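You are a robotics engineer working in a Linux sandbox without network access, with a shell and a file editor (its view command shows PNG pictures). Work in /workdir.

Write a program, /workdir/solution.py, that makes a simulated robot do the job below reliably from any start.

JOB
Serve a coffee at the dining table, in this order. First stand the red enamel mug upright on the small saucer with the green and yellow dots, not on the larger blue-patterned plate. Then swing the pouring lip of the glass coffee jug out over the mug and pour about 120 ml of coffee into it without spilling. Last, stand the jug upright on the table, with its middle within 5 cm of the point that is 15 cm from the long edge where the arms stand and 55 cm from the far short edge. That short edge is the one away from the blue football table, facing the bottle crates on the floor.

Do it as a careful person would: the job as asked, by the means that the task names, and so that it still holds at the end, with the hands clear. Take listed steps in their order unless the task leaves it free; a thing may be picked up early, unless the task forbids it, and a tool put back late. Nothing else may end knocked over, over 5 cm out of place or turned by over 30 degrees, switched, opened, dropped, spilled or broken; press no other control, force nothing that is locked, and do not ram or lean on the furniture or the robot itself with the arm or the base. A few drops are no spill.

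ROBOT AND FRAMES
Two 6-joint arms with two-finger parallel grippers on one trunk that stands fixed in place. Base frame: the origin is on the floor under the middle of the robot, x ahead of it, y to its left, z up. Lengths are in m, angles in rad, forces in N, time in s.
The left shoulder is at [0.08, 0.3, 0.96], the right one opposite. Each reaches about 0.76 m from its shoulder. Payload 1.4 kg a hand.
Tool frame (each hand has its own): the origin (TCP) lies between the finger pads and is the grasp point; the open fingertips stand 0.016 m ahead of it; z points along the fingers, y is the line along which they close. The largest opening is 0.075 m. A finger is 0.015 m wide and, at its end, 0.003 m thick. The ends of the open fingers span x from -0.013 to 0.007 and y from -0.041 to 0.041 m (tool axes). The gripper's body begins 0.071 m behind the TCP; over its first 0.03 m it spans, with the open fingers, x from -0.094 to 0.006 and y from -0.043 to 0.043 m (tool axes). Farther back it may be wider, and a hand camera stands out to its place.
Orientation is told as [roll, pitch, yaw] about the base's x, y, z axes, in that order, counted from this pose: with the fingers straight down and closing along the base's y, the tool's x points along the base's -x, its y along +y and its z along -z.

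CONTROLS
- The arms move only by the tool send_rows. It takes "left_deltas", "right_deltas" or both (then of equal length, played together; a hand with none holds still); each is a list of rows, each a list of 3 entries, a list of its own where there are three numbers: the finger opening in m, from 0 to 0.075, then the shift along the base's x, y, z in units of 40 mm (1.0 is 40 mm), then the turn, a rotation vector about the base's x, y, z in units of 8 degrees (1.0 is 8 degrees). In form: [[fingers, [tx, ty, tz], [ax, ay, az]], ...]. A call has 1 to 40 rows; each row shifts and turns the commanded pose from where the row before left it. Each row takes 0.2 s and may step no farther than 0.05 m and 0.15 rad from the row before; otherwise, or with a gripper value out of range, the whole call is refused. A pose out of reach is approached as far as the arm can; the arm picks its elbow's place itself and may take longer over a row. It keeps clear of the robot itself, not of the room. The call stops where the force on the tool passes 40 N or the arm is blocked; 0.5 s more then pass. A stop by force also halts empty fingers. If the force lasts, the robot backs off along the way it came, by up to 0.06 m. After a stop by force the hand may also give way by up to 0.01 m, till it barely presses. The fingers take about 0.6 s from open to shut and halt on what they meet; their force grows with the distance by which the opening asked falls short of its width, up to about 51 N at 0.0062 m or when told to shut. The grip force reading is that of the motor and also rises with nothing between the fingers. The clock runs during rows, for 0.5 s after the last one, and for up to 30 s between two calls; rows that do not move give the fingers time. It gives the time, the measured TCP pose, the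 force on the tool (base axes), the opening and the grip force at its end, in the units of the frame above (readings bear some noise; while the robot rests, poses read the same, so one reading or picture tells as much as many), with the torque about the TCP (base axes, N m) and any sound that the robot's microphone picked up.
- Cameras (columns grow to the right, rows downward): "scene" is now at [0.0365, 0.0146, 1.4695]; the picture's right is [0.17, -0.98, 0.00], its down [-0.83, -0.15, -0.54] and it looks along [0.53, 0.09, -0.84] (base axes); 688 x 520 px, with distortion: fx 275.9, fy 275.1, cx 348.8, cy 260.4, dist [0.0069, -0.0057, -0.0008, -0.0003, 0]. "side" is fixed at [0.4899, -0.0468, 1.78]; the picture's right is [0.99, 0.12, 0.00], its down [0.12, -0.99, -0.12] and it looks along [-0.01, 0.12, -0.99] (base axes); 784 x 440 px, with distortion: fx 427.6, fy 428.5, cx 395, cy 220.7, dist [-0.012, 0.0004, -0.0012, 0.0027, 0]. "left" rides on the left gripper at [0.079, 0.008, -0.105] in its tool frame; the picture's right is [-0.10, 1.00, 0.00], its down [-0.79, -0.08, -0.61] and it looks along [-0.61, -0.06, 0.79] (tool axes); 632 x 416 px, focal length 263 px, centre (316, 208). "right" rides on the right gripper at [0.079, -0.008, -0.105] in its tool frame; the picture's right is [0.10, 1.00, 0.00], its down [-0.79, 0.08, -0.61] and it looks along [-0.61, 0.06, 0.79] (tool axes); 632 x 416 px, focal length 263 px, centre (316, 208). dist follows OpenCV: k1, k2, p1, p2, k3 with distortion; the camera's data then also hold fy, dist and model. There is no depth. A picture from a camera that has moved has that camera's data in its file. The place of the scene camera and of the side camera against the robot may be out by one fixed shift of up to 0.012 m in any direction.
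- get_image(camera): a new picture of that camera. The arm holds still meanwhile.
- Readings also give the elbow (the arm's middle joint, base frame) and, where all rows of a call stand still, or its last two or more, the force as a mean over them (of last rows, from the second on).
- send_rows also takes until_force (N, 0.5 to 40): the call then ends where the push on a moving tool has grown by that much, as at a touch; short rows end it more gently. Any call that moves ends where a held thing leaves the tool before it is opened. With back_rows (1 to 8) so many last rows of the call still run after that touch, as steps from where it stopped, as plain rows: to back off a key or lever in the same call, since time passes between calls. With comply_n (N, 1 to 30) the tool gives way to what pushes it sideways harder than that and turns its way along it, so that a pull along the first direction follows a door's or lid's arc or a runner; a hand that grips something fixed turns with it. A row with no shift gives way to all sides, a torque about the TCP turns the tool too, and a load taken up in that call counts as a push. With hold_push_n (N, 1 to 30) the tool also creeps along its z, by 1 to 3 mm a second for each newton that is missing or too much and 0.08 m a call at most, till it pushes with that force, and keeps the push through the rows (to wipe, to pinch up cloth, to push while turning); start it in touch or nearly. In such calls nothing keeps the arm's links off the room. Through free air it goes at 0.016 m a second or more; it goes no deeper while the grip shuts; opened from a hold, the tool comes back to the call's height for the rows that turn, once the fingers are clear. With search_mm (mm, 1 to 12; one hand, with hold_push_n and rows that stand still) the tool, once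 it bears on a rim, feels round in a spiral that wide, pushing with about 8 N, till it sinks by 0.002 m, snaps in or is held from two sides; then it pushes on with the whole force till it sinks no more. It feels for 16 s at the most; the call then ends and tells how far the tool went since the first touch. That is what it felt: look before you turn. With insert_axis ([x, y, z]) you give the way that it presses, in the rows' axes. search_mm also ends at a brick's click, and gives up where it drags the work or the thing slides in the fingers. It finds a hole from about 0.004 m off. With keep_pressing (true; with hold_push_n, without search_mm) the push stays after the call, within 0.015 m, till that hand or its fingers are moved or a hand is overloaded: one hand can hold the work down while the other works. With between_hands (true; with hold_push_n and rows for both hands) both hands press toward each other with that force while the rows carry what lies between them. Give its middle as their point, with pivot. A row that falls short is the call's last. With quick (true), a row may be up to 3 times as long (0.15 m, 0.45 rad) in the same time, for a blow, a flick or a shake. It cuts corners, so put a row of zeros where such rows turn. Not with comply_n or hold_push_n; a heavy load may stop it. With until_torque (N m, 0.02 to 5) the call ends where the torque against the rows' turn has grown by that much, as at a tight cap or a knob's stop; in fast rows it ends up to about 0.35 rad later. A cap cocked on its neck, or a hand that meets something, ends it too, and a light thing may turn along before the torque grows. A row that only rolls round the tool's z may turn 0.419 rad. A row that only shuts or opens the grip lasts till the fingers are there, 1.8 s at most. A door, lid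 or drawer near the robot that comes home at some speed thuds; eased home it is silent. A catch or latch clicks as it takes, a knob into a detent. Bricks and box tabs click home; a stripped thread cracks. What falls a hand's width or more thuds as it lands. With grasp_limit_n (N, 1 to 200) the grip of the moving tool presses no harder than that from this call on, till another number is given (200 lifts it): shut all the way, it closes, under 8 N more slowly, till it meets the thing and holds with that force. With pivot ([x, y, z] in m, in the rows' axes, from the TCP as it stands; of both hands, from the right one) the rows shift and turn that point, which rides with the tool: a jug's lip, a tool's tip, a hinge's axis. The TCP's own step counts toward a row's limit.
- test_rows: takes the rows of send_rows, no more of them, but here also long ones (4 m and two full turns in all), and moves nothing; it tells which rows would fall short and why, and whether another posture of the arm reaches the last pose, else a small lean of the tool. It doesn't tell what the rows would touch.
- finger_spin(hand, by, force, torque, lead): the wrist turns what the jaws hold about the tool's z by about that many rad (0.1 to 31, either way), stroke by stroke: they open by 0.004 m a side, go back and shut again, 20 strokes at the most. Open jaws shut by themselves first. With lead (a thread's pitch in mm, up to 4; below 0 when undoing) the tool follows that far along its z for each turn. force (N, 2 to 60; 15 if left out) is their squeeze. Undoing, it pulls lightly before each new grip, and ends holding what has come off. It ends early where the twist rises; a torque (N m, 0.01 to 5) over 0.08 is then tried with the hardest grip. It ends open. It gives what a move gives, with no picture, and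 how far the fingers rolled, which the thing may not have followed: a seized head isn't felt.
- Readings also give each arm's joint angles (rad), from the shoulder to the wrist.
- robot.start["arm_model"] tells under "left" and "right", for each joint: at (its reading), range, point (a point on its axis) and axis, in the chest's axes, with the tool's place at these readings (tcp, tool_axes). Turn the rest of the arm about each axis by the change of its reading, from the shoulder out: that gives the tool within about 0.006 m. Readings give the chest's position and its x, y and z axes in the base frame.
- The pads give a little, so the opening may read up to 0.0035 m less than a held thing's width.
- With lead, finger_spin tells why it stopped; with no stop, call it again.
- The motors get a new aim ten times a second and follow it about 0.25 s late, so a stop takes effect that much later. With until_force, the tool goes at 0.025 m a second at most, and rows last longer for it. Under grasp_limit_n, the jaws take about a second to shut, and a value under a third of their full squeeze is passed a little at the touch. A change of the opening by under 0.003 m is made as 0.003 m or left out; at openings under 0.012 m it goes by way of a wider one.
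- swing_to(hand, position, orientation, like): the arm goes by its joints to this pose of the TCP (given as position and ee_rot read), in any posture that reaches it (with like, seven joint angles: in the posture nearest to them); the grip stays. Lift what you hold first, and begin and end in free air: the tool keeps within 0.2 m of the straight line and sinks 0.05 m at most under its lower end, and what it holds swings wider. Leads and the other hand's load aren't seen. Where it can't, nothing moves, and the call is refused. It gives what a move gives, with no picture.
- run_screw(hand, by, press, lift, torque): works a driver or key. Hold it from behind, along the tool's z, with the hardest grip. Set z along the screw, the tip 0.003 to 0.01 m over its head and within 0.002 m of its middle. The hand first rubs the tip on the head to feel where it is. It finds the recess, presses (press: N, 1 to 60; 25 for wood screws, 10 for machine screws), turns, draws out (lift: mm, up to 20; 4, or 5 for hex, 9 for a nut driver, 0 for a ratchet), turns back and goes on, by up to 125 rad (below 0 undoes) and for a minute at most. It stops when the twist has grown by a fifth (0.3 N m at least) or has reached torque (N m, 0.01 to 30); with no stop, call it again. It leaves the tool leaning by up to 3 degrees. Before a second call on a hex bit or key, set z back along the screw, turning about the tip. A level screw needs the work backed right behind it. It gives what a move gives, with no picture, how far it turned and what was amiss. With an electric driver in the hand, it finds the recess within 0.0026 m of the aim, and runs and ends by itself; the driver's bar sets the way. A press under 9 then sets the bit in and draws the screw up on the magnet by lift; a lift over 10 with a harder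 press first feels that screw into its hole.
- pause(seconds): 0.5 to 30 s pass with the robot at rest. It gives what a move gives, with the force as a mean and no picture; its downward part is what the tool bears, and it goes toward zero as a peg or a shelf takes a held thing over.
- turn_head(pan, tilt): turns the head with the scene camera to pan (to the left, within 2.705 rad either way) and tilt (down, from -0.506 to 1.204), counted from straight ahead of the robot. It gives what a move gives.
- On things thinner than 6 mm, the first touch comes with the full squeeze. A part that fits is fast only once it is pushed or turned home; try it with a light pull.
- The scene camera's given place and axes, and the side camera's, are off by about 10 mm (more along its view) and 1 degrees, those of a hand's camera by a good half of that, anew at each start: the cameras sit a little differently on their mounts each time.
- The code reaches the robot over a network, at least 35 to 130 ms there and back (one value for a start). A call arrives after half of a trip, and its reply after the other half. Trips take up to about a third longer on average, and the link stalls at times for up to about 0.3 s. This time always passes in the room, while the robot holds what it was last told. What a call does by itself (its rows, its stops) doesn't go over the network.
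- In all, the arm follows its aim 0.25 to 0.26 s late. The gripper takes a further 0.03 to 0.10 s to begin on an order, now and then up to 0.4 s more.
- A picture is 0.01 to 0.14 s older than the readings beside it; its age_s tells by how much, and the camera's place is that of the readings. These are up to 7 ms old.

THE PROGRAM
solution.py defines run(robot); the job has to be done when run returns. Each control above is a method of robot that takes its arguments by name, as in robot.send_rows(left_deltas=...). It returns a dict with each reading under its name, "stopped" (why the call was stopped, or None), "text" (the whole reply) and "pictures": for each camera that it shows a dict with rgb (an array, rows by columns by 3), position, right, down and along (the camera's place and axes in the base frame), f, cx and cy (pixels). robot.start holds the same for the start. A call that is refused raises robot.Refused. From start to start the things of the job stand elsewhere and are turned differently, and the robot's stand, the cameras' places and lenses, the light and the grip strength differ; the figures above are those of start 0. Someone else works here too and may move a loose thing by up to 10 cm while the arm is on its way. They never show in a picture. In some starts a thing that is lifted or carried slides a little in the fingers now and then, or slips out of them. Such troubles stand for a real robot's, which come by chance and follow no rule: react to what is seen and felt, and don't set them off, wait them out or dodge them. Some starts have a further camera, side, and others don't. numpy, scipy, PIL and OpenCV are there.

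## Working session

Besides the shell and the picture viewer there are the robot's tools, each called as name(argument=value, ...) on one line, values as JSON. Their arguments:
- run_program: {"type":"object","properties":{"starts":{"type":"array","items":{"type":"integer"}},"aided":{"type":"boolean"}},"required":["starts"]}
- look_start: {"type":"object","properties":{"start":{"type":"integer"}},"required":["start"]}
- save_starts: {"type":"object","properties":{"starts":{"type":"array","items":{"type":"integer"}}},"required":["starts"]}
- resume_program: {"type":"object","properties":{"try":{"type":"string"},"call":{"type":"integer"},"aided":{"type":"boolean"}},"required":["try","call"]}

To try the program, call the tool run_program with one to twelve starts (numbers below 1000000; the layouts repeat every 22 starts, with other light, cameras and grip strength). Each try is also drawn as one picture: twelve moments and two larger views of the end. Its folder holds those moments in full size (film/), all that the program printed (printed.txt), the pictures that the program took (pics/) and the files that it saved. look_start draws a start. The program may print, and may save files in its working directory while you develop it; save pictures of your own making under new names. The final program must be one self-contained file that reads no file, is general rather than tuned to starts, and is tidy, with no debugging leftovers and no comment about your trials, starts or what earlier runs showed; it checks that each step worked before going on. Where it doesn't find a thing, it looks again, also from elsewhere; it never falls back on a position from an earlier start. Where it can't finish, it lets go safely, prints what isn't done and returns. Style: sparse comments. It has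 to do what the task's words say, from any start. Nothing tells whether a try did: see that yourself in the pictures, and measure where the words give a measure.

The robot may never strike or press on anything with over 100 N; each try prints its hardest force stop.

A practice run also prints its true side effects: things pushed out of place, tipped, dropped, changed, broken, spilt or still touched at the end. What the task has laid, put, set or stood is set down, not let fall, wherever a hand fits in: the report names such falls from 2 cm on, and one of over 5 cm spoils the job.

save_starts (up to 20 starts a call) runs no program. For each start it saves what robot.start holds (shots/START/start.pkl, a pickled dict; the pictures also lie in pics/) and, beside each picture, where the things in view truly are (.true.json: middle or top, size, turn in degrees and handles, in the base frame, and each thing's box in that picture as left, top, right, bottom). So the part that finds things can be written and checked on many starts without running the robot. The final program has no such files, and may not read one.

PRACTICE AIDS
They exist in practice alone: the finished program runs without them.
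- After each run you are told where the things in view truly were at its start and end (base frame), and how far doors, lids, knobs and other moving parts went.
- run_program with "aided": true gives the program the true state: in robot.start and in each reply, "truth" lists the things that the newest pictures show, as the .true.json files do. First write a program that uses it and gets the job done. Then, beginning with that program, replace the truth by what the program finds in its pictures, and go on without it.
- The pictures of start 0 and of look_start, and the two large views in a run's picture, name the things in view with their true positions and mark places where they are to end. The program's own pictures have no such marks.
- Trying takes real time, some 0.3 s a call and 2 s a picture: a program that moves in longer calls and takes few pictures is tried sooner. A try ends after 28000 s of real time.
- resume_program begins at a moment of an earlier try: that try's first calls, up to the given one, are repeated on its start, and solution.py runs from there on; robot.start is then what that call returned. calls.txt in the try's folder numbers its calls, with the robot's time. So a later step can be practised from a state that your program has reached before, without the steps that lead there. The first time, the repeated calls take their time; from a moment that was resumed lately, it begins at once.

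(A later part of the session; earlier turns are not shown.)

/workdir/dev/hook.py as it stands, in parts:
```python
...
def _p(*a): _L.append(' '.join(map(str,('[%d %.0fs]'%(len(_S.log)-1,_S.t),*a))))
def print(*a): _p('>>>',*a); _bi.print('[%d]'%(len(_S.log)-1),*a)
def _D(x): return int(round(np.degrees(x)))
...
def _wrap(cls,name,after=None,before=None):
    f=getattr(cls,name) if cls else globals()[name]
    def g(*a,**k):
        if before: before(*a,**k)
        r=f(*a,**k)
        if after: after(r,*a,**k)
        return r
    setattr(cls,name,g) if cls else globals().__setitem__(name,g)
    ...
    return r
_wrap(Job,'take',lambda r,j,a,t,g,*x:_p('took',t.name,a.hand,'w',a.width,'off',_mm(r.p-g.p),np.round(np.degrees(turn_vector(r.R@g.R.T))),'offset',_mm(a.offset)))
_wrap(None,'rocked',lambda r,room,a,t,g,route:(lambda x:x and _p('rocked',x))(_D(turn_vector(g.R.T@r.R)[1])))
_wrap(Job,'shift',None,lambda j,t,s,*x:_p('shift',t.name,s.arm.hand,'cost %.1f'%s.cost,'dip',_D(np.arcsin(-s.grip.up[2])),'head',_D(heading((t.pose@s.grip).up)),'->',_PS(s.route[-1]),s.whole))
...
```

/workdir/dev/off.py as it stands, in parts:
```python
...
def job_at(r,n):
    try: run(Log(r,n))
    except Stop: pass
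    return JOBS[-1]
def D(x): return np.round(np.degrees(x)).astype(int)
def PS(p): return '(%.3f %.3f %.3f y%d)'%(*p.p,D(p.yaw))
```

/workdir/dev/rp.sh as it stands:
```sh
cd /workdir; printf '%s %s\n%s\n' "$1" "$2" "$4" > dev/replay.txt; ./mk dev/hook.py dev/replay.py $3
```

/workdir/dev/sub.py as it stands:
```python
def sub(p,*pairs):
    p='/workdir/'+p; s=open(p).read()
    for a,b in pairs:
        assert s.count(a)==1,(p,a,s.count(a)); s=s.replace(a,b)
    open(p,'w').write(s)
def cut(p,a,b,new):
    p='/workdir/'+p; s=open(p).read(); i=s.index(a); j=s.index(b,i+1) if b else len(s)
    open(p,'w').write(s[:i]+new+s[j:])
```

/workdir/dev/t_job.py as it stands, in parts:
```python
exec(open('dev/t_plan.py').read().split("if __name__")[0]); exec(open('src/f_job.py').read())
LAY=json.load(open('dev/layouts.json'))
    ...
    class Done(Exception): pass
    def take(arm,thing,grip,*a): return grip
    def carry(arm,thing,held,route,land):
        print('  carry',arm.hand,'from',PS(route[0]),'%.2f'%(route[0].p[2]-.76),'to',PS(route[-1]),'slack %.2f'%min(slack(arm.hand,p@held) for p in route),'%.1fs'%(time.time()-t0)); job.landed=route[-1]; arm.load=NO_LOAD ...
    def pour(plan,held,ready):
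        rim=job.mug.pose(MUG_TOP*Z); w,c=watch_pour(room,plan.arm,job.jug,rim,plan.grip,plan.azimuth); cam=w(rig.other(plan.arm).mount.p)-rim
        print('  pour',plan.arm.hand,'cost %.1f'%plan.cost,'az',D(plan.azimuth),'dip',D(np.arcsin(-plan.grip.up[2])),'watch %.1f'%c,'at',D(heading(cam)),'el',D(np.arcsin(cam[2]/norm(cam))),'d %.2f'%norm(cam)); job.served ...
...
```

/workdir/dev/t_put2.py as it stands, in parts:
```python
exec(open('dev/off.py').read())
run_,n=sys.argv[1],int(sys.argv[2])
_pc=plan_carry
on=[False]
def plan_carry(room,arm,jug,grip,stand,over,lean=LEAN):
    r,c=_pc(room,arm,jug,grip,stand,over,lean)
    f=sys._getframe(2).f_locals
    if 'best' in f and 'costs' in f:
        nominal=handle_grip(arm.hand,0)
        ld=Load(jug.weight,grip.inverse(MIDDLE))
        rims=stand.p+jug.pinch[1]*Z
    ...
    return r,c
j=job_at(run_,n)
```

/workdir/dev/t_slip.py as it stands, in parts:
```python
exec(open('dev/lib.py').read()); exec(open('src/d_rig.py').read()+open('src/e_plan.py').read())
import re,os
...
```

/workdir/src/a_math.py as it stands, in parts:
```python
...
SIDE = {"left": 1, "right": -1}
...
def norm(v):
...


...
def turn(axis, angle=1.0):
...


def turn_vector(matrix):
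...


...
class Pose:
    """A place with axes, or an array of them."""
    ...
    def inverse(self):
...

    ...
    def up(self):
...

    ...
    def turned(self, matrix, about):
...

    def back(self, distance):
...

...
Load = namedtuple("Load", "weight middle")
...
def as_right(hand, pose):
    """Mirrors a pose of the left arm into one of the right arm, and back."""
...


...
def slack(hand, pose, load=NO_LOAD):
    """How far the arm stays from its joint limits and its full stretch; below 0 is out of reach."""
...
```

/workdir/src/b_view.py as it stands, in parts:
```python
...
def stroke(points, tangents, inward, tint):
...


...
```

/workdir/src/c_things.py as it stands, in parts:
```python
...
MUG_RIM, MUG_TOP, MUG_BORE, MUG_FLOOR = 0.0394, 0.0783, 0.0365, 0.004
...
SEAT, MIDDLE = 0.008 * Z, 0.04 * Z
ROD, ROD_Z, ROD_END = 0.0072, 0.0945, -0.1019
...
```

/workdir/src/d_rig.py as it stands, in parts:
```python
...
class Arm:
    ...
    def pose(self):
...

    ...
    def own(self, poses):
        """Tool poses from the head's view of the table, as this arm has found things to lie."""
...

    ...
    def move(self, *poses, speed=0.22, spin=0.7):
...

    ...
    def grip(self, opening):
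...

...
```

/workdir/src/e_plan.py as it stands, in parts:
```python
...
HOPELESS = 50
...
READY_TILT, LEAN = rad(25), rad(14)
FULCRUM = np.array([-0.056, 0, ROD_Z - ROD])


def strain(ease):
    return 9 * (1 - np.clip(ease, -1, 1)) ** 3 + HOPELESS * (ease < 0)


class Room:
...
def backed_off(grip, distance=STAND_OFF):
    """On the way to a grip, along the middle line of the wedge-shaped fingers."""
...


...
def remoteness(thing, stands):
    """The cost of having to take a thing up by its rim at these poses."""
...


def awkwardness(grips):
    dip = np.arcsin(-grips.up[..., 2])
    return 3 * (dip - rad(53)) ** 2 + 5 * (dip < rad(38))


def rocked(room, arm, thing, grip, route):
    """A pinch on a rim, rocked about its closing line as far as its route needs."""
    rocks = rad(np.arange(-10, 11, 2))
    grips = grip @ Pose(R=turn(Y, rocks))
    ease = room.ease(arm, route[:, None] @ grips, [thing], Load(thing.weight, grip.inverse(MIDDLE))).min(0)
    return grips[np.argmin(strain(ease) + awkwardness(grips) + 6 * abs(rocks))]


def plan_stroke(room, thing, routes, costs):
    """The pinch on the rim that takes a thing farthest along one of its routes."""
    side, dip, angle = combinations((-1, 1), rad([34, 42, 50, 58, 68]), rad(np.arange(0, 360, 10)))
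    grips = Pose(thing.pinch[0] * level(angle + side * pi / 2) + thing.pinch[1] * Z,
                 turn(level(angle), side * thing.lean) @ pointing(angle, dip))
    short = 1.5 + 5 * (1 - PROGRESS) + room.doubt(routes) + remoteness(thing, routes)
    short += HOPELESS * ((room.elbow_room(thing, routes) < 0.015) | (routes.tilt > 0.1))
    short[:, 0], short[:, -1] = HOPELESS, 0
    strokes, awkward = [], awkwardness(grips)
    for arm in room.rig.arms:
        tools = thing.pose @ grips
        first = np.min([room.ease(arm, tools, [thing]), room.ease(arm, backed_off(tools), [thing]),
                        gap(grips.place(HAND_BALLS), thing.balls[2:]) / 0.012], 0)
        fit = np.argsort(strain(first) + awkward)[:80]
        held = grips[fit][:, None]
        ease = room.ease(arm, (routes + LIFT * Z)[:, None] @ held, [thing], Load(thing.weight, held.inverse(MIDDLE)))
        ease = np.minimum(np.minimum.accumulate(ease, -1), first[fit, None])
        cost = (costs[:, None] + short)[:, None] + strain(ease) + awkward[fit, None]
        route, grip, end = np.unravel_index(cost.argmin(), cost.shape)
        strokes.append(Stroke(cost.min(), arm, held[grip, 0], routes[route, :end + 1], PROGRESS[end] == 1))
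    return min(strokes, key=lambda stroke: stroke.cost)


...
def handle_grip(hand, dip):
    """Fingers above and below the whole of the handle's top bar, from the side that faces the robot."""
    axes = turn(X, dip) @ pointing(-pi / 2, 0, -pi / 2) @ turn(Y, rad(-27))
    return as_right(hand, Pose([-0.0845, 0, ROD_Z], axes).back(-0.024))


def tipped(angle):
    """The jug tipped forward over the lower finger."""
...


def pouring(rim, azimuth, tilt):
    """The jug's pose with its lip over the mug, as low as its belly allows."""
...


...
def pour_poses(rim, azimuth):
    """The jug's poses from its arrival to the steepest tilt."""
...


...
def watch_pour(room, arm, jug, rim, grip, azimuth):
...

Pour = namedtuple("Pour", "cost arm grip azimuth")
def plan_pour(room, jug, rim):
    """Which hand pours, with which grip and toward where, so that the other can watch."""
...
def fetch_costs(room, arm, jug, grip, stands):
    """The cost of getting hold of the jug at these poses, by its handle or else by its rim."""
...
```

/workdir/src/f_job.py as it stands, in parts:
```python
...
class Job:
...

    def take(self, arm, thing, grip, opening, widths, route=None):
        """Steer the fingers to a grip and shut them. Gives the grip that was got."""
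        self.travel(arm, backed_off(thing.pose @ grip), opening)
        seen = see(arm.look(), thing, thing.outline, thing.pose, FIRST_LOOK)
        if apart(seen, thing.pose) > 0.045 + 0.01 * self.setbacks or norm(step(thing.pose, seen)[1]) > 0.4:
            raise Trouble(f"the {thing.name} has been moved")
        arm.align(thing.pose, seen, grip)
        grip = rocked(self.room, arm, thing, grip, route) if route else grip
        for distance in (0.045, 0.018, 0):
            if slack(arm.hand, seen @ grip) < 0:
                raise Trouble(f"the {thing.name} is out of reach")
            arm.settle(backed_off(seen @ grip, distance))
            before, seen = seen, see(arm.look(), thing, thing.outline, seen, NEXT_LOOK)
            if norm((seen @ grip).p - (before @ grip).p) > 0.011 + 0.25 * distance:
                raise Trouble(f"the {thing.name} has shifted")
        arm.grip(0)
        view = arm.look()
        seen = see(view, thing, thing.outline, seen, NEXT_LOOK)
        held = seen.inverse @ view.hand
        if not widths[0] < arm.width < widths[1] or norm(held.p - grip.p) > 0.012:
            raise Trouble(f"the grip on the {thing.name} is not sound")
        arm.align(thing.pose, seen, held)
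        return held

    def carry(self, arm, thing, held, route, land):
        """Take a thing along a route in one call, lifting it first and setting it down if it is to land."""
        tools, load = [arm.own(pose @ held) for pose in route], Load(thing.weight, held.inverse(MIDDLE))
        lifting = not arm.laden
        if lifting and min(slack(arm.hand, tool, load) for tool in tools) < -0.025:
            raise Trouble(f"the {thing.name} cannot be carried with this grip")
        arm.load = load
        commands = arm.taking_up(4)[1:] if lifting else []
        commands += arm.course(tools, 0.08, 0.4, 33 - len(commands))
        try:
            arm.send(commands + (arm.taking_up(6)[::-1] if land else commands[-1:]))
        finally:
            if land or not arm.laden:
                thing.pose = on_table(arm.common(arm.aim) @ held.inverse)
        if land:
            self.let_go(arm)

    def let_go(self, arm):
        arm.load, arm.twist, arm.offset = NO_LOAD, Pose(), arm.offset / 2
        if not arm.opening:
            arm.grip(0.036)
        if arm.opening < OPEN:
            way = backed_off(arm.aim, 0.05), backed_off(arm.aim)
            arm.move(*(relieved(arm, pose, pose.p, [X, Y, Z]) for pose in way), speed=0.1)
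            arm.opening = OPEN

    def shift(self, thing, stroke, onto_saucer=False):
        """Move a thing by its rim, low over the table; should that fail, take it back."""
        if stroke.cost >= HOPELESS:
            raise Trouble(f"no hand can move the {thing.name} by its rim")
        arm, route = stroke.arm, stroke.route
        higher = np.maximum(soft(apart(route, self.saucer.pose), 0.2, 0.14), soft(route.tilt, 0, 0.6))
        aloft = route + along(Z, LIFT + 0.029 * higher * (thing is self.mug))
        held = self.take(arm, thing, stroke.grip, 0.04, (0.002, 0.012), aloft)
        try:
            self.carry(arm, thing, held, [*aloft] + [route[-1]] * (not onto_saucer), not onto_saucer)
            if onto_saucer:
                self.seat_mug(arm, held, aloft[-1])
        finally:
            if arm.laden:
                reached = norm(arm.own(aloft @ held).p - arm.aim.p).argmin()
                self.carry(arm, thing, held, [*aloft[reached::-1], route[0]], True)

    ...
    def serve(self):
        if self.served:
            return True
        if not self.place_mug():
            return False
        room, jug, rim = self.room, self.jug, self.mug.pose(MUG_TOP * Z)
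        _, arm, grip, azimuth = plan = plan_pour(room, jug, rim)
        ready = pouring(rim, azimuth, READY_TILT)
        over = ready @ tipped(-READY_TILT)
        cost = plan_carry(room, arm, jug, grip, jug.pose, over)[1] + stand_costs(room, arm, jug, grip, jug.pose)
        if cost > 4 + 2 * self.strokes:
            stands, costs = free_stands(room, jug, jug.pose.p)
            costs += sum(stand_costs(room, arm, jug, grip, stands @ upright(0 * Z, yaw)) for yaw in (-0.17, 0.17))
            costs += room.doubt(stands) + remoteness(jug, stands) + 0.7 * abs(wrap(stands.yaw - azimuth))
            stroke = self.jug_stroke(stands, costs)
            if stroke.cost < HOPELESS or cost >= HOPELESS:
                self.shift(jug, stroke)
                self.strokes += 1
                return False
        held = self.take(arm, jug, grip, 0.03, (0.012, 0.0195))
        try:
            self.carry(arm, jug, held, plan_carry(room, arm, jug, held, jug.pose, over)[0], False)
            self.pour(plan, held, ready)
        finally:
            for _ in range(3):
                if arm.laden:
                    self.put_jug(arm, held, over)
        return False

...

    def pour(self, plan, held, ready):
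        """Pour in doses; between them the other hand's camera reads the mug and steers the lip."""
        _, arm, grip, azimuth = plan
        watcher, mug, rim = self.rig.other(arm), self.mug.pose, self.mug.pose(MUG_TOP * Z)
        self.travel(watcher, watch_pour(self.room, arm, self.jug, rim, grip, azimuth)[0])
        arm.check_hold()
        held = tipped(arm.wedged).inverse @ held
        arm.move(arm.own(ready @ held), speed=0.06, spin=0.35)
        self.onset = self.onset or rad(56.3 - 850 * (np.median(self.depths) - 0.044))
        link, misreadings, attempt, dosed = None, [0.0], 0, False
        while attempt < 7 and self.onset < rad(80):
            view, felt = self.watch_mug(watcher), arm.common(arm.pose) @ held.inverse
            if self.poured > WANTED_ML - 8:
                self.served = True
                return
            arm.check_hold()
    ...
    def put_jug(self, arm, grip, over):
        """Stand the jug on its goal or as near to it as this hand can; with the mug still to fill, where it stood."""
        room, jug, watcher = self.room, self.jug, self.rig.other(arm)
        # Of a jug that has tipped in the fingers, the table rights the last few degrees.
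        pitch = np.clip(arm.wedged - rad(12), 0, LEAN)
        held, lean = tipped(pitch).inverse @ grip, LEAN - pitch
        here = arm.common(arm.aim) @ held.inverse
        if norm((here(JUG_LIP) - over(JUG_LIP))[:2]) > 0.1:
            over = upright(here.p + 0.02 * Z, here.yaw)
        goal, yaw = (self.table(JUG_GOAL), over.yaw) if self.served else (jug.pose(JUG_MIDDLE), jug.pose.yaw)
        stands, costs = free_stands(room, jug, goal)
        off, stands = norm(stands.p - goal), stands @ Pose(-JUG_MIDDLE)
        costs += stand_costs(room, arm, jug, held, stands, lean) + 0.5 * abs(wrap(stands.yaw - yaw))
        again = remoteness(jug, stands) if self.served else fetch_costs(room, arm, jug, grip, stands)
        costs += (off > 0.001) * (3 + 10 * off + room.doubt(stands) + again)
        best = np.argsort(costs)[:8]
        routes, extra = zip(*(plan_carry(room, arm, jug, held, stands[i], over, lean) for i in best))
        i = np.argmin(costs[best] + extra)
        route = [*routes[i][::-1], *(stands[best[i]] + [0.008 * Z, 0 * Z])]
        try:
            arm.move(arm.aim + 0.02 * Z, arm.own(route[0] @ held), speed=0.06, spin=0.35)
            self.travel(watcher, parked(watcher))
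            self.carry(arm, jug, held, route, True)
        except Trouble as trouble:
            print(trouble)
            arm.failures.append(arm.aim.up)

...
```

```bash
cd /workdir; python3 - <<'EOF'
exec(open('dev/sub.py').read())
sub('src/e_plan.py',
('''def awkwardness(grips):
    dip = np.arcsin(-grips.up[..., 2])
    return 3 * (dip - rad(53)) ** 2 + 5 * (dip < rad(38))


def rocked(room, arm, thing, grip, route):
    """A pinch on a rim, rocked about its closing line as far as its route needs."""
    rocks = rad(np.arange(-10, 11, 2))
    grips = grip @ Pose(R=turn(Y, rocks))
    ease = room.ease(arm, route[:, None] @ grips, [thing], Load(thing.weight, grip.inverse(MIDDLE))).min(0)
    return grips[np.argmin(strain(ease) + awkwardness(grips) + 6 * abs(rocks))]
''','''def awkwardness(hold, grips):
    dip = np.arcsin(-grips.up[..., 2])
    return 3 * (dip - hold.best_dip) ** 2 + 5 * (dip < hold.least_dip)


def rocked(room, arm, thing, hold, grip, route):
    """The grip, rocked about its hinge as far as the thing's route needs."""
    rocks = rad(np.arange(-10, 11, 2))
    grips, load = grip @ Pose().turned(turn(hold.axis, rocks), hold.hinge), Load(thing.weight, grip.inverse(MIDDLE))
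    ease = np.min([room.ease(arm, pose @ grips, [thing], load) for pose in (thing.pose, *route)], 0)
    return grips[np.argmin(strain(ease) + awkwardness(hold, grips) + 6 * abs(rocks))]
'''),
("strokes, awkward = [], awkwardness(grips)","strokes, awkward = [], awkwardness(BY_RIM, grips)"),
('''FULCRUM = np.array([-0.056, 0, ROD_Z - ROD])
''','''FULCRUM = np.array([-0.056, 0, ROD_Z - ROD])

# The opening to come with, the widths of a sound grip, the line in the tool frame that it may rock about, and its dips.
Hold = namedtuple("Hold", "opening widths hinge axis least_dip best_dip")
BY_RIM = Hold(0.04, (0.002, 0.012), 0 * Z, Y, rad(38), rad(53))
BY_HANDLE = Hold(0.03, (0.012, 0.0195), -0.024 * Z, turn(Y, rad(27)) @ X, rad(-1), rad(8))
'''),
("return as_right(hand, Pose([-0.0845, 0, ROD_Z], axes).back(-0.024))","return as_right(hand, Pose([-0.0845, 0, ROD_Z], axes) @ Pose(-BY_HANDLE.hinge))"))
sub('src/f_job.py',
("def take(self, arm, thing, grip, opening, widths, route=None):","def take(self, arm, thing, hold, grip, route):"),
("backed_off(thing.pose @ grip), opening)","backed_off(thing.pose @ grip), hold.opening)"),
("grip = rocked(self.room, arm, thing, grip, route) if route else grip","grip = rocked(self.room, arm, thing, hold, grip, route)"),
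("if not widths[0] < arm.width < widths[1] or","if not hold.widths[0] < arm.width < hold.widths[1] or"),
("for tool in tools) < -0.025:","for tool in (arm.aim, *tools)) < -0.025:"),
("self.take(arm, thing, stroke.grip, 0.04, (0.002, 0.012), aloft)","self.take(arm, thing, BY_RIM, stroke.grip, aloft)"),
("_, arm, grip, azimuth = plan = plan_pour(room, jug, rim)","_, arm, grip, azimuth = plan_pour(room, jug, rim)"),
("self.take(arm, jug, grip, 0.03, (0.012, 0.0195))","self.take(arm, jug, BY_HANDLE, grip, pour_poses(rim, azimuth)[1:])"),
("self.pour(plan, held, ready)","self.pour(arm, held, azimuth)"),
("        ready = pouring(rim, azimuth, READY_TILT)\n        over = ready @ tipped(-READY_TILT)\n","        over = pouring(rim, azimuth, READY_TILT) @ tipped(-READY_TILT)\n"),
("def pour(self, plan, held, ready):","def pour(self, arm, held, azimuth):"),
("        _, arm, grip, azimuth = plan\n",""),
("watch_pour(self.room, arm, self.jug, rim, grip, azimuth)[0])","watch_pour(self.room, arm, self.jug, rim, held, azimuth)[0])"),
("arm.move(arm.own(ready @ held), speed","arm.move(arm.own(pouring(rim, azimuth, READY_TILT) @ held), speed"),
)
sub('dev/hook.py',
("_wrap(Job,'take',lambda r,j,a,t,g,*x:","_wrap(Job,'take',lambda r,j,a,t,h,g,*x:"),
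("_wrap(None,'rocked',lambda r,room,a,t,g,route:(lambda x:x and _p('rocked',x))(_D(turn_vector(g.R.T@r.R)[1])))","_wrap(None,'rocked',lambda r,room,a,t,h,g,route:(lambda x:x and _p('rocked',x))(_D(np.arcsin(-r.up[2])-np.arcsin(-g.up[2]))))"))
sub('dev/t_job.py',
("def take(arm,thing,grip,*a): return grip","def take(arm,thing,hold,grip,route): return rocked(room,arm,thing,hold,grip,route)"),
("    def pour(plan,held,ready):\n        rim=job.mug.pose(MUG_TOP*Z);","    def pour(arm,held,az):\n        plan=Pour(0,arm,held,az); rim=job.mug.pose(MUG_TOP*Z); ready=pouring(rim,az,READY_TILT);"))
EOF
cat > /tmp/t.py <<'EOF'
exec(open('dev/off.py').read())
for hand in SIDE:
    g=handle_grip(hand,0.0); print(g.p,g.R@BY_HANDLE.axis,g(BY_HANDLE.hinge))
_r=rocked
def rocked(room,arm,thing,hold,grip,route):
    r=_r(room,arm,thing,hold,grip,route)
    if hold is BY_HANDLE:
        ld=Load(8.2,grip.inverse(MIDDLE))
        print('dip',D(np.arcsin(-grip.up[2])),'->',D(np.arcsin(-r.up[2])),[np.array([slack(arm.hand,arm.own(p@g),ld) for p in (thing.pose,*route)]).round(2) for g in (grip,r)])
        raise Stop
    return r
for r in sorted(glob.glob('runs/072*'))+['runs/071_start112','runs/071_start109']:
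    print(r,end=' ')
    try: job_at(r,1000)
    except AssertionError as e: print('diverged',e)
EOF
python3 /tmp/t.py
```

```text
[-0.074  0.021  0.095] [-1.  0. -0.] [-0.085  0.     0.095]
[-0.074 -0.021  0.095] [-1. -0. -0.] [-0.085  0.     0.095]
runs/072_start109 the right arm stopped: stopped in row 17 (right hand): the held thing left the tool; the commanded pose is now the measured one
dip 0 -> 4 [array([-0.04,  0.34,  0.27,  0.23,  0.19,  0.18]), array([0.09, 0.47, 0.4 , 0.37, 0.34, 0.14])]
runs/072_start110 dip 7 -> 7 [array([0.52, 0.51, 0.38, 0.32, 0.26, 0.23]), array([0.52, 0.51, 0.38, 0.32, 0.26, 0.23])]
runs/072_start112 the mug has been moved
dip 7 -> 7 [array([0.2 , 0.5 , 0.36, 0.28, 0.21, 0.17]), array([0.2 , 0.5 , 0.36, 0.28, 0.21, 0.17])]
runs/072_start113 dip 7 -> 7 [array([0.19, 0.45, 0.34, 0.28, 0.23, 0.22]), array([0.19, 0.45, 0.34, 0.28, 0.23, 0.22])]
runs/072_start114 the mug is not where it was expected
dip 7 -> 9 [array([0.43, 0.42, 0.28, 0.21, 0.16, 0.13]), array([0.48, 0.46, 0.33, 0.27, 0.22, 0.19])]
runs/072_start115 dip 7 -> 7 [array([0.47, 0.44, 0.33, 0.27, 0.22, 0.21]), array([0.47, 0.44, 0.33, 0.27, 0.22, 0.21])]
runs/072_start116 dip 0 -> 0 [array([0.34, 0.35, 0.26, 0.21, 0.17, 0.15]), array([0.34, 0.35, 0.26, 0.21, 0.17, 0.15])]
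runs/072_start117 dip 7 -> 7 [array([0.27, 0.45, 0.33, 0.26, 0.2 , 0.17]), array([0.27, 0.45, 0.33, 0.26, 0.2 , 0.17])]
runs/072_start118 dip 7 -> 7 [array([0.22, 0.41, 0.29, 0.24, 0.19, 0.18]), array([0.22, 0.41, 0.29, 0.24, 0.19, 0.18])]
runs/072_start119 dip 7 -> 7 [array([0.4 , 0.45, 0.31, 0.24, 0.18, 0.14]), array([0.4 , 0.45, 0.31, 0.24, 0.18, 0.14])]
runs/072_start120 dip 0 -> 0 [array([0.42, 0.4 , 0.31, 0.26, 0.22, 0.06]), array([0.42, 0.4 , 0.31, 0.26, 0.22, 0.06])]
runs/072_start121 dip 7 -> 7 [array([0.31, 0.45, 0.34, 0.28, 0.23, 0.21]), array([0.31, 0.45, 0.34, 0.28, 0.23, 0.21])]
runs/071_start112 the mug has been moved
dip 7 -> 7 [array([0.21, 0.49, 0.35, 0.27, 0.2 , 0.16]), array([0.21, 0.49, 0.35, 0.27, 0.2 , 0.16])]
runs/071_start109 the left arm stopped: stopped in row 19 (left hand): the held thing left the tool; the commanded pose is now the measured one
the right arm stopped: stopped in row 10 (right hand): the held thing left the tool; the commanded pose is now the measured one
dip 0 -> 0 [array([0.2 , 0.38, 0.31, 0.26, 0.23, 0.21]), array([0.2 , 0.38, 0.31, 0.26, 0.23, 0.21])]
```

```bash
cd /workdir; mkdir -p /tmp/o8; cat old/src8/[a-f]_*.py > /tmp/o8/solution.py; OLD=runs/072_start109 python3 dev/t_put2.py runs/072_start109 73; echo; OLD=runs/069_start89 python3 dev/t_put2.py runs/069_start89 140 2>&1 | head -20; grep -v "  see\|  ml" runs/069_start89/trace.txt | cut -c1-200 | sed -n 8,26p
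```

```text
the right arm stopped: stopped in row 17 (right hand): the held thing left the tool; the commanded pose is now the measured one
call 72 (0.770 -0.282 0.760 y30) stand 0.0 carry 3.3 remote 14.9 reach -0.19 retake 0.0 slacks [0.41 0.39 0.32 0.25 0.19 0.13] wedge 0
call 72 (0.771 -0.284 0.760 y20) stand 0.0 carry 3.3 remote 15.3 reach -0.19 retake 0.0 slacks [0.31 0.38 0.37 0.29 0.21 0.14] wedge 0
call 72 (0.800 -0.281 0.760 y30) stand 0.0 carry 3.3 remote 16.0 reach -0.36 retake 0.0 slacks [0.26 0.34 0.39 0.3  0.22 0.14] wedge 0
call 72 (0.741 -0.284 0.760 y20) stand 0.2 carry 3.3 remote 2.7 reach -0.01 retake 0.0 slacks [0.38 0.37 0.3  0.24 0.18 0.13] wedge 0
call 72 (0.742 -0.287 0.760 y10) stand 0.2 carry 3.3 remote 2.9 reach -0.02 retake 0.0 slacks [0.3  0.34 0.36 0.28 0.2  0.13] wedge 0
call 72 (0.798 -0.279 0.760 y40) stand 0.2 carry 3.3 remote 16.0 reach -0.36 retake 0.1 slacks [0.36 0.42 0.34 0.27 0.2  0.13] wedge 0
call 72 (0.742 -0.327 0.760 y10) stand 0.1 carry 3.3 remote 3.2 reach -0.02 retake 0.0 slacks [0.37 0.41 0.34 0.26 0.19 0.13] wedge 0
call 72 (0.741 -0.324 0.760 y20) stand 0.3 carry 3.3 remote 2.9 reach -0.02 retake 0.0 slacks [0.35 0.34 0.28 0.22 0.17 0.12] wedge 0

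call 84 (0.590 -0.043 0.760 y140) stand 0.4 carry 1.8 remote 0.0 reach 0.53 retake 0.0 slacks [0.09 0.17 0.15 0.14 0.13 0.12] wedge 0
call 84 (0.591 -0.041 0.760 y130) stand 3.3 carry 1.8 remote 0.0 reach 0.52 retake 0.0 slacks [0.05 0.13 0.12 0.13 0.13 0.12] wedge 0
call 84 (0.703 -0.205 0.760 y30) stand 0.0 carry 1.6 remote 0.6 reach 0.17 retake 0.0 slacks [0.14 0.12 0.11 0.12 0.12 0.11] wedge 0
call 84 (0.704 -0.207 0.760 y20) stand 0.0 carry 1.6 remote 0.6 reach 0.17 retake 0.0 slacks [0.18 0.14 0.11 0.12 0.12 0.11] wedge 0
call 84 (0.701 -0.203 0.760 y40) stand 0.3 carry 1.7 remote 0.5 reach 0.18 retake 0.0 slacks [0.09 0.12 0.15 0.16 0.13 0.11] wedge 0
call 84 (0.704 -0.247 0.760 y20) stand 0.0 carry 1.7 remote 0.5 reach 0.20 retake 0.0 slacks [0.15 0.16 0.17 0.16 0.13 0.1 ] wedge 0
call 84 (0.703 -0.245 0.760 y30) stand 0.2 carry 1.7 remote 0.4 reach 0.20 retake 0.0 slacks [0.1  0.13 0.15 0.14 0.12 0.1 ] wedge 0
call 84 (0.704 -0.287 0.760 y20) stand 0.0 carry 1.8 remote 0.4 reach 0.21 retake 0.0 slacks [0.13 0.16 0.14 0.14 0.13 0.11] wedge 0
the lip is not where the arm should have it
call 106 (0.615 -0.039 0.760 y50) stand 3.3 carry 0.8 remote 0.0 reach 0.39 retake 3.3 slacks [0.01 0.19 0.17 0.16 0.16 0.15] wedge 18
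call 106 (0.616 -0.040 0.760 y40) stand 3.5 carry 0.8 remote 0.0 reach 0.38 retake 1.4 slacks [0.05 0.2  0.18 0.17 0.16 0.16] wedge 18
call 106 (0.595 -0.040 0.760 y140) stand 5.2 carry 1.7 remote 0.0 reach 0.50 retake 2.2 slacks [0.18 0.17 0.13 0.13 0.14 0.15] wedge 18
call 106 (0.679 -0.204 0.760 y20) stand 0.1 carry 0.8 remote 0.1 reach 0.31 retake 0.1 slacks [0.11 0.17 0.18 0.2  0.2  0.17] wedge 18
call 106 (0.678 -0.202 0.760 y30) stand 0.3 carry 0.8 remote 0.1 reach 0.32 retake 0.5 slacks [0.08 0.17 0.18 0.2  0.2  0.17] wedge 18
call 106 (0.706 -0.200 0.760 y40) stand 0.1 carry 0.6 remote 0.7 reach 0.15 retake 0.0 slacks [0.15 0.18 0.21 0.21 0.18 0.16] wedge 18
call 106 (0.679 -0.244 0.760 y20) stand 0.4 carry 0.8 remote 0.0 reach 0.34 retake 0.4 slacks [0.09 0.15 0.16 0.18 0.18 0.16] wedge 18
call 106 (0.708 -0.202 0.760 y30) stand 0.0 carry 0.6 remote 0.8 reach 0.14 retake 0.0 slacks [0.21 0.19 0.17 0.18 0.18 0.16] wedge 18
the load has slipped in the right hand
[44 64s] survey mug(0.534 0.095 0.768 y9 t0) saucer(0.538 0.100 0.760 y9 t0) jug(0.544 -0.080 0.760 y90 t0) goal [ 0.622 -0.201] depth 47.8
[44 64s] plan right cost 2.3 az 63 dip 0
[44 64s] shift jug right cost 24.5 dip 48 head 5 -> (0.604 -0.040 0.760 y130 t0) True
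[59 87s] took jug right w 0.0063 off [-1  0 -1] [ 1. -0.  4.] offset [ 13 -10   8]
[62 96s] carried right w 0.0363 err [ 0  3 -6] [-0.  0. -1.] gap 7 F [7.1, 4.0, 0.2]
[64 101s] survey mug(0.534 0.095 0.768 y9 t0) saucer(0.539 0.100 0.760 y9 t0) jug(0.592 -0.040 0.760 y126 t0) goal [ 0.622 -0.201] depth 46.4
[64 101s] plan right cost 2.3 az 63 dip 0
[80 124s] took jug right w 0.0152 off [0 6 2] [-2. -0. -1.] offset [18 -1  6]
[81 131s] carried right w 0.0145 err [ 0 -2  9] [ 1. -0.  1.] gap 50 F [-2.7, -3.8, -4.2]
[84 139s]   lip q0.49 [ 16  19 116] tilt 28.9 guess 24.5 true [ 27   3 104] tilt 30
[89 160s] carried right w 0.0356 err [  0   2 -10] [-0.  1. -0.] gap 10 F [3.7, 0.1, -2.6]
[89 160s] >>> the lip is not where the arm should have it
[91 167s] survey mug(0.534 0.095 0.768 y9 t0) saucer(0.539 0.100 0.760 y9 t0) jug(0.596 -0.039 0.760 y134 t0) goal [ 0.622 -0.201] depth 47.1
[91 167s] plan right cost 2.3 az 63 dip 0
[104 187s] took jug right w 0.0155 off [-1  6  1] [-1. -1. -3.] offset [18 -2  5]
[105 195s] carried right w 0.0218 err [ 1 -2  9] [ 1. -0.  0.] gap 50 F [-2.5, -4.1, -5.0]
[111 215s] carried right w 0.0363 err [ 1 -2 -9] [-0.  1.  0.] gap 9 F [2.4, 1.1, -3.2]
[111 215s] >>> the load has slipped in the right hand
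[113 221s] survey mug(0.536 0.096 0.768 y9 t0) saucer(0.539 0.101 0.760 y9 t0) jug(0.642 -0.034 0.760 y45 t0) goal [ 0.622 -0.201] depth 48.0
```

```bash
cd /workdir; python3 - <<'EOF'
import pickle,numpy as np
L=pickle.load(open('runs/072_start109/log.pkl','rb'))
for i in range(69,79):
    k,d=L[i]
    t=[t for t in d.get('truth',[]) or [] if t['name']=='coffee jug']
    print(i,k,len(d['args'].get('right_deltas',[])),d.get('right_position'),d.get('right_ee_rot'),d.get('right_width'),d.get('right_contact_force'),t and (t[0]['centre'],t[0]['yaw']+90,t[0]['tilt']))
EOF
cat > /tmp/t.py <<'EOF'
exec(open('dev/off.py').read())
_c=Job.carry
def c(j,a,t,h,route,land):
    if j.rig.robot._i>=71: print([PS(p)+' t%d'%D(p.tilt) for p in route])
    return _c(j,a,t,h,route,land)
Job.carry=c
j=job_at('runs/072_start109',75)
EOF
OLD=runs/072_start109 python3 /tmp/t.py; ls runs/072_start109/film
```

```text
69 pic 0 None None None None ([0.652, -0.224, 0.812], 37.0, 0)
70 send_rows 4 [0.6085, -0.2696, 0.87] [-1.648, -0.064, 1.135] 0.0149 [-3.1, -0.7, 3.0] ([0.652, -0.225, 0.813], 38.0, 0)
71 pic 0 None None None None ([0.652, -0.225, 0.813], 38.0, 0)
72 send_rows 29 [0.6098, -0.2697, 0.874] [-1.653, -0.07, 1.134] 0.0149 [-2.7, 0.1, -5.2] ([0.653, -0.225, 0.813], 38.0, 1)
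73 send_rows 8 [0.6119, -0.2675, 0.8734] [-1.55, -0.237, 1.119] 0.0149 [-0.8, 0.0, -6.4] ([0.652, -0.219, 0.82], 37.0, 11)
74 send_rows 21 [0.6976, -0.3407, 0.8875] [-1.67, -0.098, 0.968] 0.0189 [-3.3, 0.3, 5.8] ([0.756, -0.309, 0.829], 30.0, 19)
75 send_rows 4 [0.6949, -0.342, 0.8603] [-1.616, -0.026, 0.96] 0.0359 [1.6, 1.1, 1.0] ([0.753, -0.326, 0.812], 23.0, 0)
76 send_rows 8 [0.6388, -0.281, 0.8518] [-1.608, -0.01, 0.978] 0.0359 [3.8, 0.4, -1.0] ([0.72, -0.322, 0.812], -17.0, 0)
77 send_rows 29 [0.2139, -0.4733, 0.9484] [0.051, -0.114, -0.757] 0.0748 [1.3, -0.2, 1.5] ([0.72, -0.322, 0.812], -17.0, 0)
78 pic 0 None None None None ([0.72, -0.322, 0.812], -17.0, 0)
the right arm stopped: stopped in row 17 (right hand): the held thing left the tool; the commanded pose is now the measured one
['(0.682 -0.183 0.803 y37) t13', '(0.682 -0.183 0.813 y37) t13', '(0.666 -0.161 0.825 y39) t13', '(0.650 -0.140 0.836 y41) t13', '(0.634 -0.118 0.847 y43) t13', '(0.618 -0.096 0.858 y44) t13', '(0.602 -0.074 0.869 y46) t13', '(0.586 -0.053 0.880 y48) t13', '(0.570 -0.031 0.891 y50) t13', '(0.554 -0.009 0.902 y52) t13', '(0.538 0.013 0.913 y53) t13', '(0.522 0.034 0.925 y55) t13']
['(0.684 -0.184 0.799 y37) t13', '(0.693 -0.192 0.800 y36) t13', '(0.703 -0.200 0.802 y35) t13', '(0.712 -0.208 0.803 y35) t13', '(0.721 -0.216 0.805 y34) t13', '(0.730 -0.224 0.806 y33) t13', '(0.740 -0.233 0.808 y32) t13', '(0.749 -0.241 0.809 y31) t13', '(0.758 -0.249 0.810 y30) t13', '(0.767 -0.257 0.812 y29) t13', '(0.777 -0.265 0.813 y28) t13', '(0.777 -0.265 0.803 y28) t13', '(0.770 -0.282 0.768 y30) t0', '(0.770 -0.282 0.760 y30) t0']
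00_0s.png
01_11s.png
02_25s.png
03_47s.png
04_64s.png
05_83s.png
06_106s.png
07_126s.png
08_144s.png
09_161s.png
10_173s.png
11_182s.png
```

```bash
cd /workdir; cat > dev/t_rel.py <<'EOF'
# what happens to the jug when the handle is let go
import pickle,numpy as np,glob,sys
for r in sorted(sum((glob.glob('runs/%s_*'%a) for a in sys.argv[1:]),[])):
    try: L=pickle.load(open(r+'/log.pkl','rb'))
    except Exception: continue
    def J(i):
        for k in range(i,0,-1):
            t=[t for t in L[k][1].get('truth',[]) or [] if t['name']=='coffee jug']
            if t: return t[0]
    rows=[i for i,(k,d) in enumerate(L) if k=='send_rows']
    for a,b,c,e in zip(rows,rows[1:],rows[2:],rows[3:]):
        for h in ('left','right'):
            A,B,C=(L[i][1] for i in (a,b,c))
            if h+'_deltas' in B['args'] and B['args'][h+'_deltas'][0][0]==0.036 and 0.012<A[h+'_width']<0.033 and J(a):
                ja,jb,jc=J(a),J(b),J(c+2 if c+2<len(L) else c)
                z=[x[h+'_position'][2] for x in (A,B,C)]
                print(r[5:],b,'w %.4f'%A[h+'_width'],'tilt',ja['tilt'],'dz open %d back %d'%(1e3*(z[1]-z[0]),1e3*(z[2]-z[0])),'Fz %.0f %.0f'%(A[h+'_contact_force'][2],B[h+'_contact_force'][2]),'moved %d yaw %d'%(1e3*np.linalg.norm(np.subtract(jc['centre'],jb['centre'])),jc['yaw']-jb['yaw']))
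EOF
python3 dev/t_rel.py 068 069 070 071 072
```

```text
068_start86 148 w 0.0146 tilt 0 dz open 0 back 7 Fz -0 0 moved 1 yaw -1
069_start108 135 w 0.0143 tilt 2 dz open 7 back 5 Fz 3 2 moved 18 yaw -2
069_start88 135 w 0.0152 tilt 1 dz open 0 back -1 Fz 3 1 moved 2 yaw -3
069_start89 88 w 0.0145 tilt 0 dz open 5 back -15 Fz -2 -0 moved 1 yaw -2
069_start89 110 w 0.0215 tilt 11 dz open -10 back -30 Fz 4 3 moved 0 yaw 0
069_start89 156 w 0.0264 tilt 10 dz open -17 back -36 Fz 2 5 moved 15 yaw -28
069_start90 81 w 0.0135 tilt 89 dz open -10 back -22 Fz 6 6 moved 50 yaw -109
069_start91 96 w 0.0149 tilt 0 dz open 0 back 8 Fz 4 -0 moved 0 yaw 0
069_start92 82 w 0.0220 tilt 20 dz open -8 back -30 Fz 2 -2 moved 3 yaw 8
069_start92 103 w 0.0144 tilt 0 dz open 5 back -3 Fz 5 3 moved 3 yaw 5
069_start92 140 w 0.0143 tilt 2 dz open 1 back -4 Fz 2 1 moved 3 yaw 4
069_start93 93 w 0.0144 tilt 2 dz open 2 back -15 Fz -0 2 moved 0 yaw 0
069_start94 95 w 0.0143 tilt 0 dz open 1 back -8 Fz 2 0 moved 1 yaw -1
069_start95 92 w 0.0151 tilt 0 dz open 0 back -8 Fz 1 -1 moved 1 yaw -2
069_start96 97 w 0.0155 tilt 1 dz open 1 back 3 Fz 2 1 moved 1 yaw -2
069_start97 115 w 0.0143 tilt 1 dz open 0 back 0 Fz 1 0 moved 2 yaw 3
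069_start98 96 w 0.0144 tilt 1 dz open 0 back -7 Fz 3 1 moved 1 yaw -2
070_start76 82 w 0.0253 tilt 16 dz open -14 back -33 Fz 7 2 moved 1 yaw -3
070_start76 134 w 0.0150 tilt 3 dz open 0 back 1 Fz -4 -1 moved 0 yaw 0
071_start100 100 w 0.0144 tilt 1 dz open 2 back -8 Fz 2 2 moved 0 yaw 0
071_start101 100 w 0.0150 tilt 0 dz open 0 back 7 Fz 1 1 moved 1 yaw -1
071_start102 98 w 0.0149 tilt 2 dz open 0 back -13 Fz -3 -2 moved 3 yaw -4
071_start103 94 w 0.0148 tilt 1 dz open 0 back 4 Fz 1 -0 moved 0 yaw 0
071_start104 145 w 0.0145 tilt 1 dz open 1 back 6 Fz 4 -0 moved 0 yaw 0
071_start105 92 w 0.0149 tilt 0 dz open 2 back 4 Fz 3 1 moved 1 yaw -2
071_start106 99 w 0.0143 tilt 2 dz open 0 back 6 Fz -3 0 moved 0 yaw 0
071_start107 71 w 0.0148 tilt 0 dz open 1 back 6 Fz 4 2 moved 1 yaw -1
071_start109 121 w 0.0149 tilt 1 dz open 0 back -13 Fz 2 0 moved 0 yaw 0
071_start109 143 w 0.0251 tilt 14 dz open -21 back -30 Fz 5 1 moved 40 yaw -34
071_start111 82 w 0.0155 tilt 0 dz open 0 back 0 Fz 1 3 moved 0 yaw 0
071_start111 139 w 0.0152 tilt 3 dz open 1 back -13 Fz 0 3 moved 3 yaw -4
071_start112 81 w 0.0155 tilt 0 dz open 0 back -1 Fz 2 0 moved 1 yaw -2
071_start112 99 w 0.0149 tilt 0 dz open 0 back 0 Fz 2 2 moved 1 yaw -2
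071_start112 136 w 0.0155 tilt 0 dz open 0 back -4 Fz 3 2 moved 3 yaw -3
071_start112 154 w 0.0152 tilt 1 dz open 0 back -5 Fz 0 1 moved 3 yaw -2
071_start112 190 w 0.0152 tilt 0 dz open 0 back -1 Fz 1 1 moved 3 yaw -3
071_start112 209 w 0.0152 tilt 0 dz open 0 back -2 Fz 2 3 moved 4 yaw -4
071_start112 265 w 0.0152 tilt 2 dz open 1 back 5 Fz 1 0 moved 0 yaw 0
071_start99 92 w 0.0150 tilt 1 dz open 1 back 0 Fz 2 1 moved 2 yaw -2
072_start109 75 w 0.0189 tilt 19 dz open -27 back -35 Fz 6 1 moved 33 yaw -40
072_start110 72 w 0.0149 tilt 1 dz open 1 back 1 Fz 3 2 moved 2 yaw -4
072_start112 102 w 0.0149 tilt 7 dz open 1 back 6 Fz 2 0 moved 1 yaw -1
072_start113 117 w 0.0146 tilt 1 dz open 0 back 6 Fz 1 0 moved 0 yaw 0
072_start114 104 w 0.0145 tilt 4 dz open 0 back -3 Fz 4 4 moved 2 yaw 1
072_start115 114 w 0.0143 tilt 3 dz open 3 back 5 Fz -2 0 moved 0 yaw 0
072_start116 100 w 0.0144 tilt 2 dz open 0 back -10 Fz -0 1 moved 0 yaw 0
072_start117 91 w 0.0143 tilt 3 dz open 2 back 8 Fz 1 1 moved 1 yaw -1
072_start118 95 w 0.0151 tilt 1 dz open 0 back 6 Fz 5 1 moved 0 yaw 0
072_start119 132 w 0.0144 tilt 1 dz open 0 back 0 Fz 1 1 moved 1 yaw 2
072_start120 91 w 0.0150 tilt 2 dz open 1 back -6 Fz 3 1 moved 0 yaw 0
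072_start121 94 w 0.0144 tilt 2 dz open 1 back 0 Fz 2 -1 moved 2 yaw -2
```

```bash
cd /workdir; python3 - <<'EOF'
exec(open('dev/sub.py').read())
sub('src/f_job.py',
("            arm.grip(0.036)\n","            arm.grip(min(arm.width + 0.032, 0.06))\n"),
("""        again = remoteness(jug, stands) if self.served else fetch_costs(room, arm, jug, grip, stands)
""","""        again = remoteness(jug, stands) + fetch_costs(room, arm, jug, grip, stands)
"""),
("            if stroke.cost < HOPELESS or cost >= HOPELESS:","            if stroke.cost < min(cost + 6, HOPELESS) or cost >= HOPELESS:"))
EOF
sed -i "s/B\['args'\]\[h+'_deltas'\]\[0\]\[0\]==0.036/0.033<B['args'][h+'_deltas'][0][0]<0.07 and A['args'].get(h+'_deltas',[[1]])[0][0]==0/" dev/t_rel.py
python3 dev/t_job.py > /tmp/job_e.txt 2>&1; diff <(sed 's/ [0-9.]*s$//' /tmp/job_d.txt | grep -v pour) <(sed 's/ [0-9.]*s$//' /tmp/job_e.txt| grep -v pour) | head -60; grep -c shift /tmp/job_e.txt; grep -A5 "TROUBLE\|Trace" /tmp/job_e.txt; ./mk dev/hook.py
```

```text
4,5c4,5
<   carry right from (0.61 -0.06 129) 0.05 to (0.52 0.06 62) slack 0.34
<   carry right from (0.52 0.06 62) 0.17 to (0.62 -0.28 110) slack 0.23
---
>   carry right from (0.61 -0.06 130) 0.05 to (0.52 0.06 63) slack 0.30
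>   carry right from (0.52 0.06 62) 0.17 to (0.62 -0.28 110) slack 0.27
28,29c28,29
<   carry right from (0.71 -0.26 50) 0.05 to (0.56 -0.11 54) slack 0.29
<   carry right from (0.56 -0.11 53) 0.17 to (0.60 -0.32 10) slack 0.37
---
>   carry right from (0.71 -0.26 50) 0.05 to (0.56 -0.11 54) slack 0.34
>   carry right from (0.56 -0.11 54) 0.17 to (0.60 -0.32 10) slack 0.29
39,40c39,40
<   carry right from (0.64 -0.18 39) 0.05 to (0.53 -0.06 59) slack 0.30
<   carry right from (0.53 -0.06 59) 0.17 to (0.60 -0.30 10) slack 0.33
---
>   carry right from (0.64 -0.18 39) 0.04 to (0.53 -0.06 59) slack 0.35
>   carry right from (0.53 -0.06 60) 0.17 to (0.60 -0.30 10) slack 0.30
54,56c54,55
<   carry right from (0.59 -0.03 129) 0.05 to (0.50 0.06 62) slack 0.31
<   carry right from (0.50 0.06 62) 0.17 to (0.69 -0.34 10) slack 0.30
<   shift jug right cost 1.0 dip 41 head 11 -> (0.60 -0.26 10) True
---
>   carry right from (0.59 -0.03 130) 0.05 to (0.51 0.06 63) slack 0.30
>   carry right from (0.50 0.06 62) 0.17 to (0.58 -0.25 120) slack 0.22
61c60
<   carry left from (0.60 -0.21 -90) 0.05 to (0.56 0.14 -51) slack 0.36
---
>   carry left from (0.60 -0.21 -90) 0.05 to (0.56 0.14 -51) slack 0.37
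26
```

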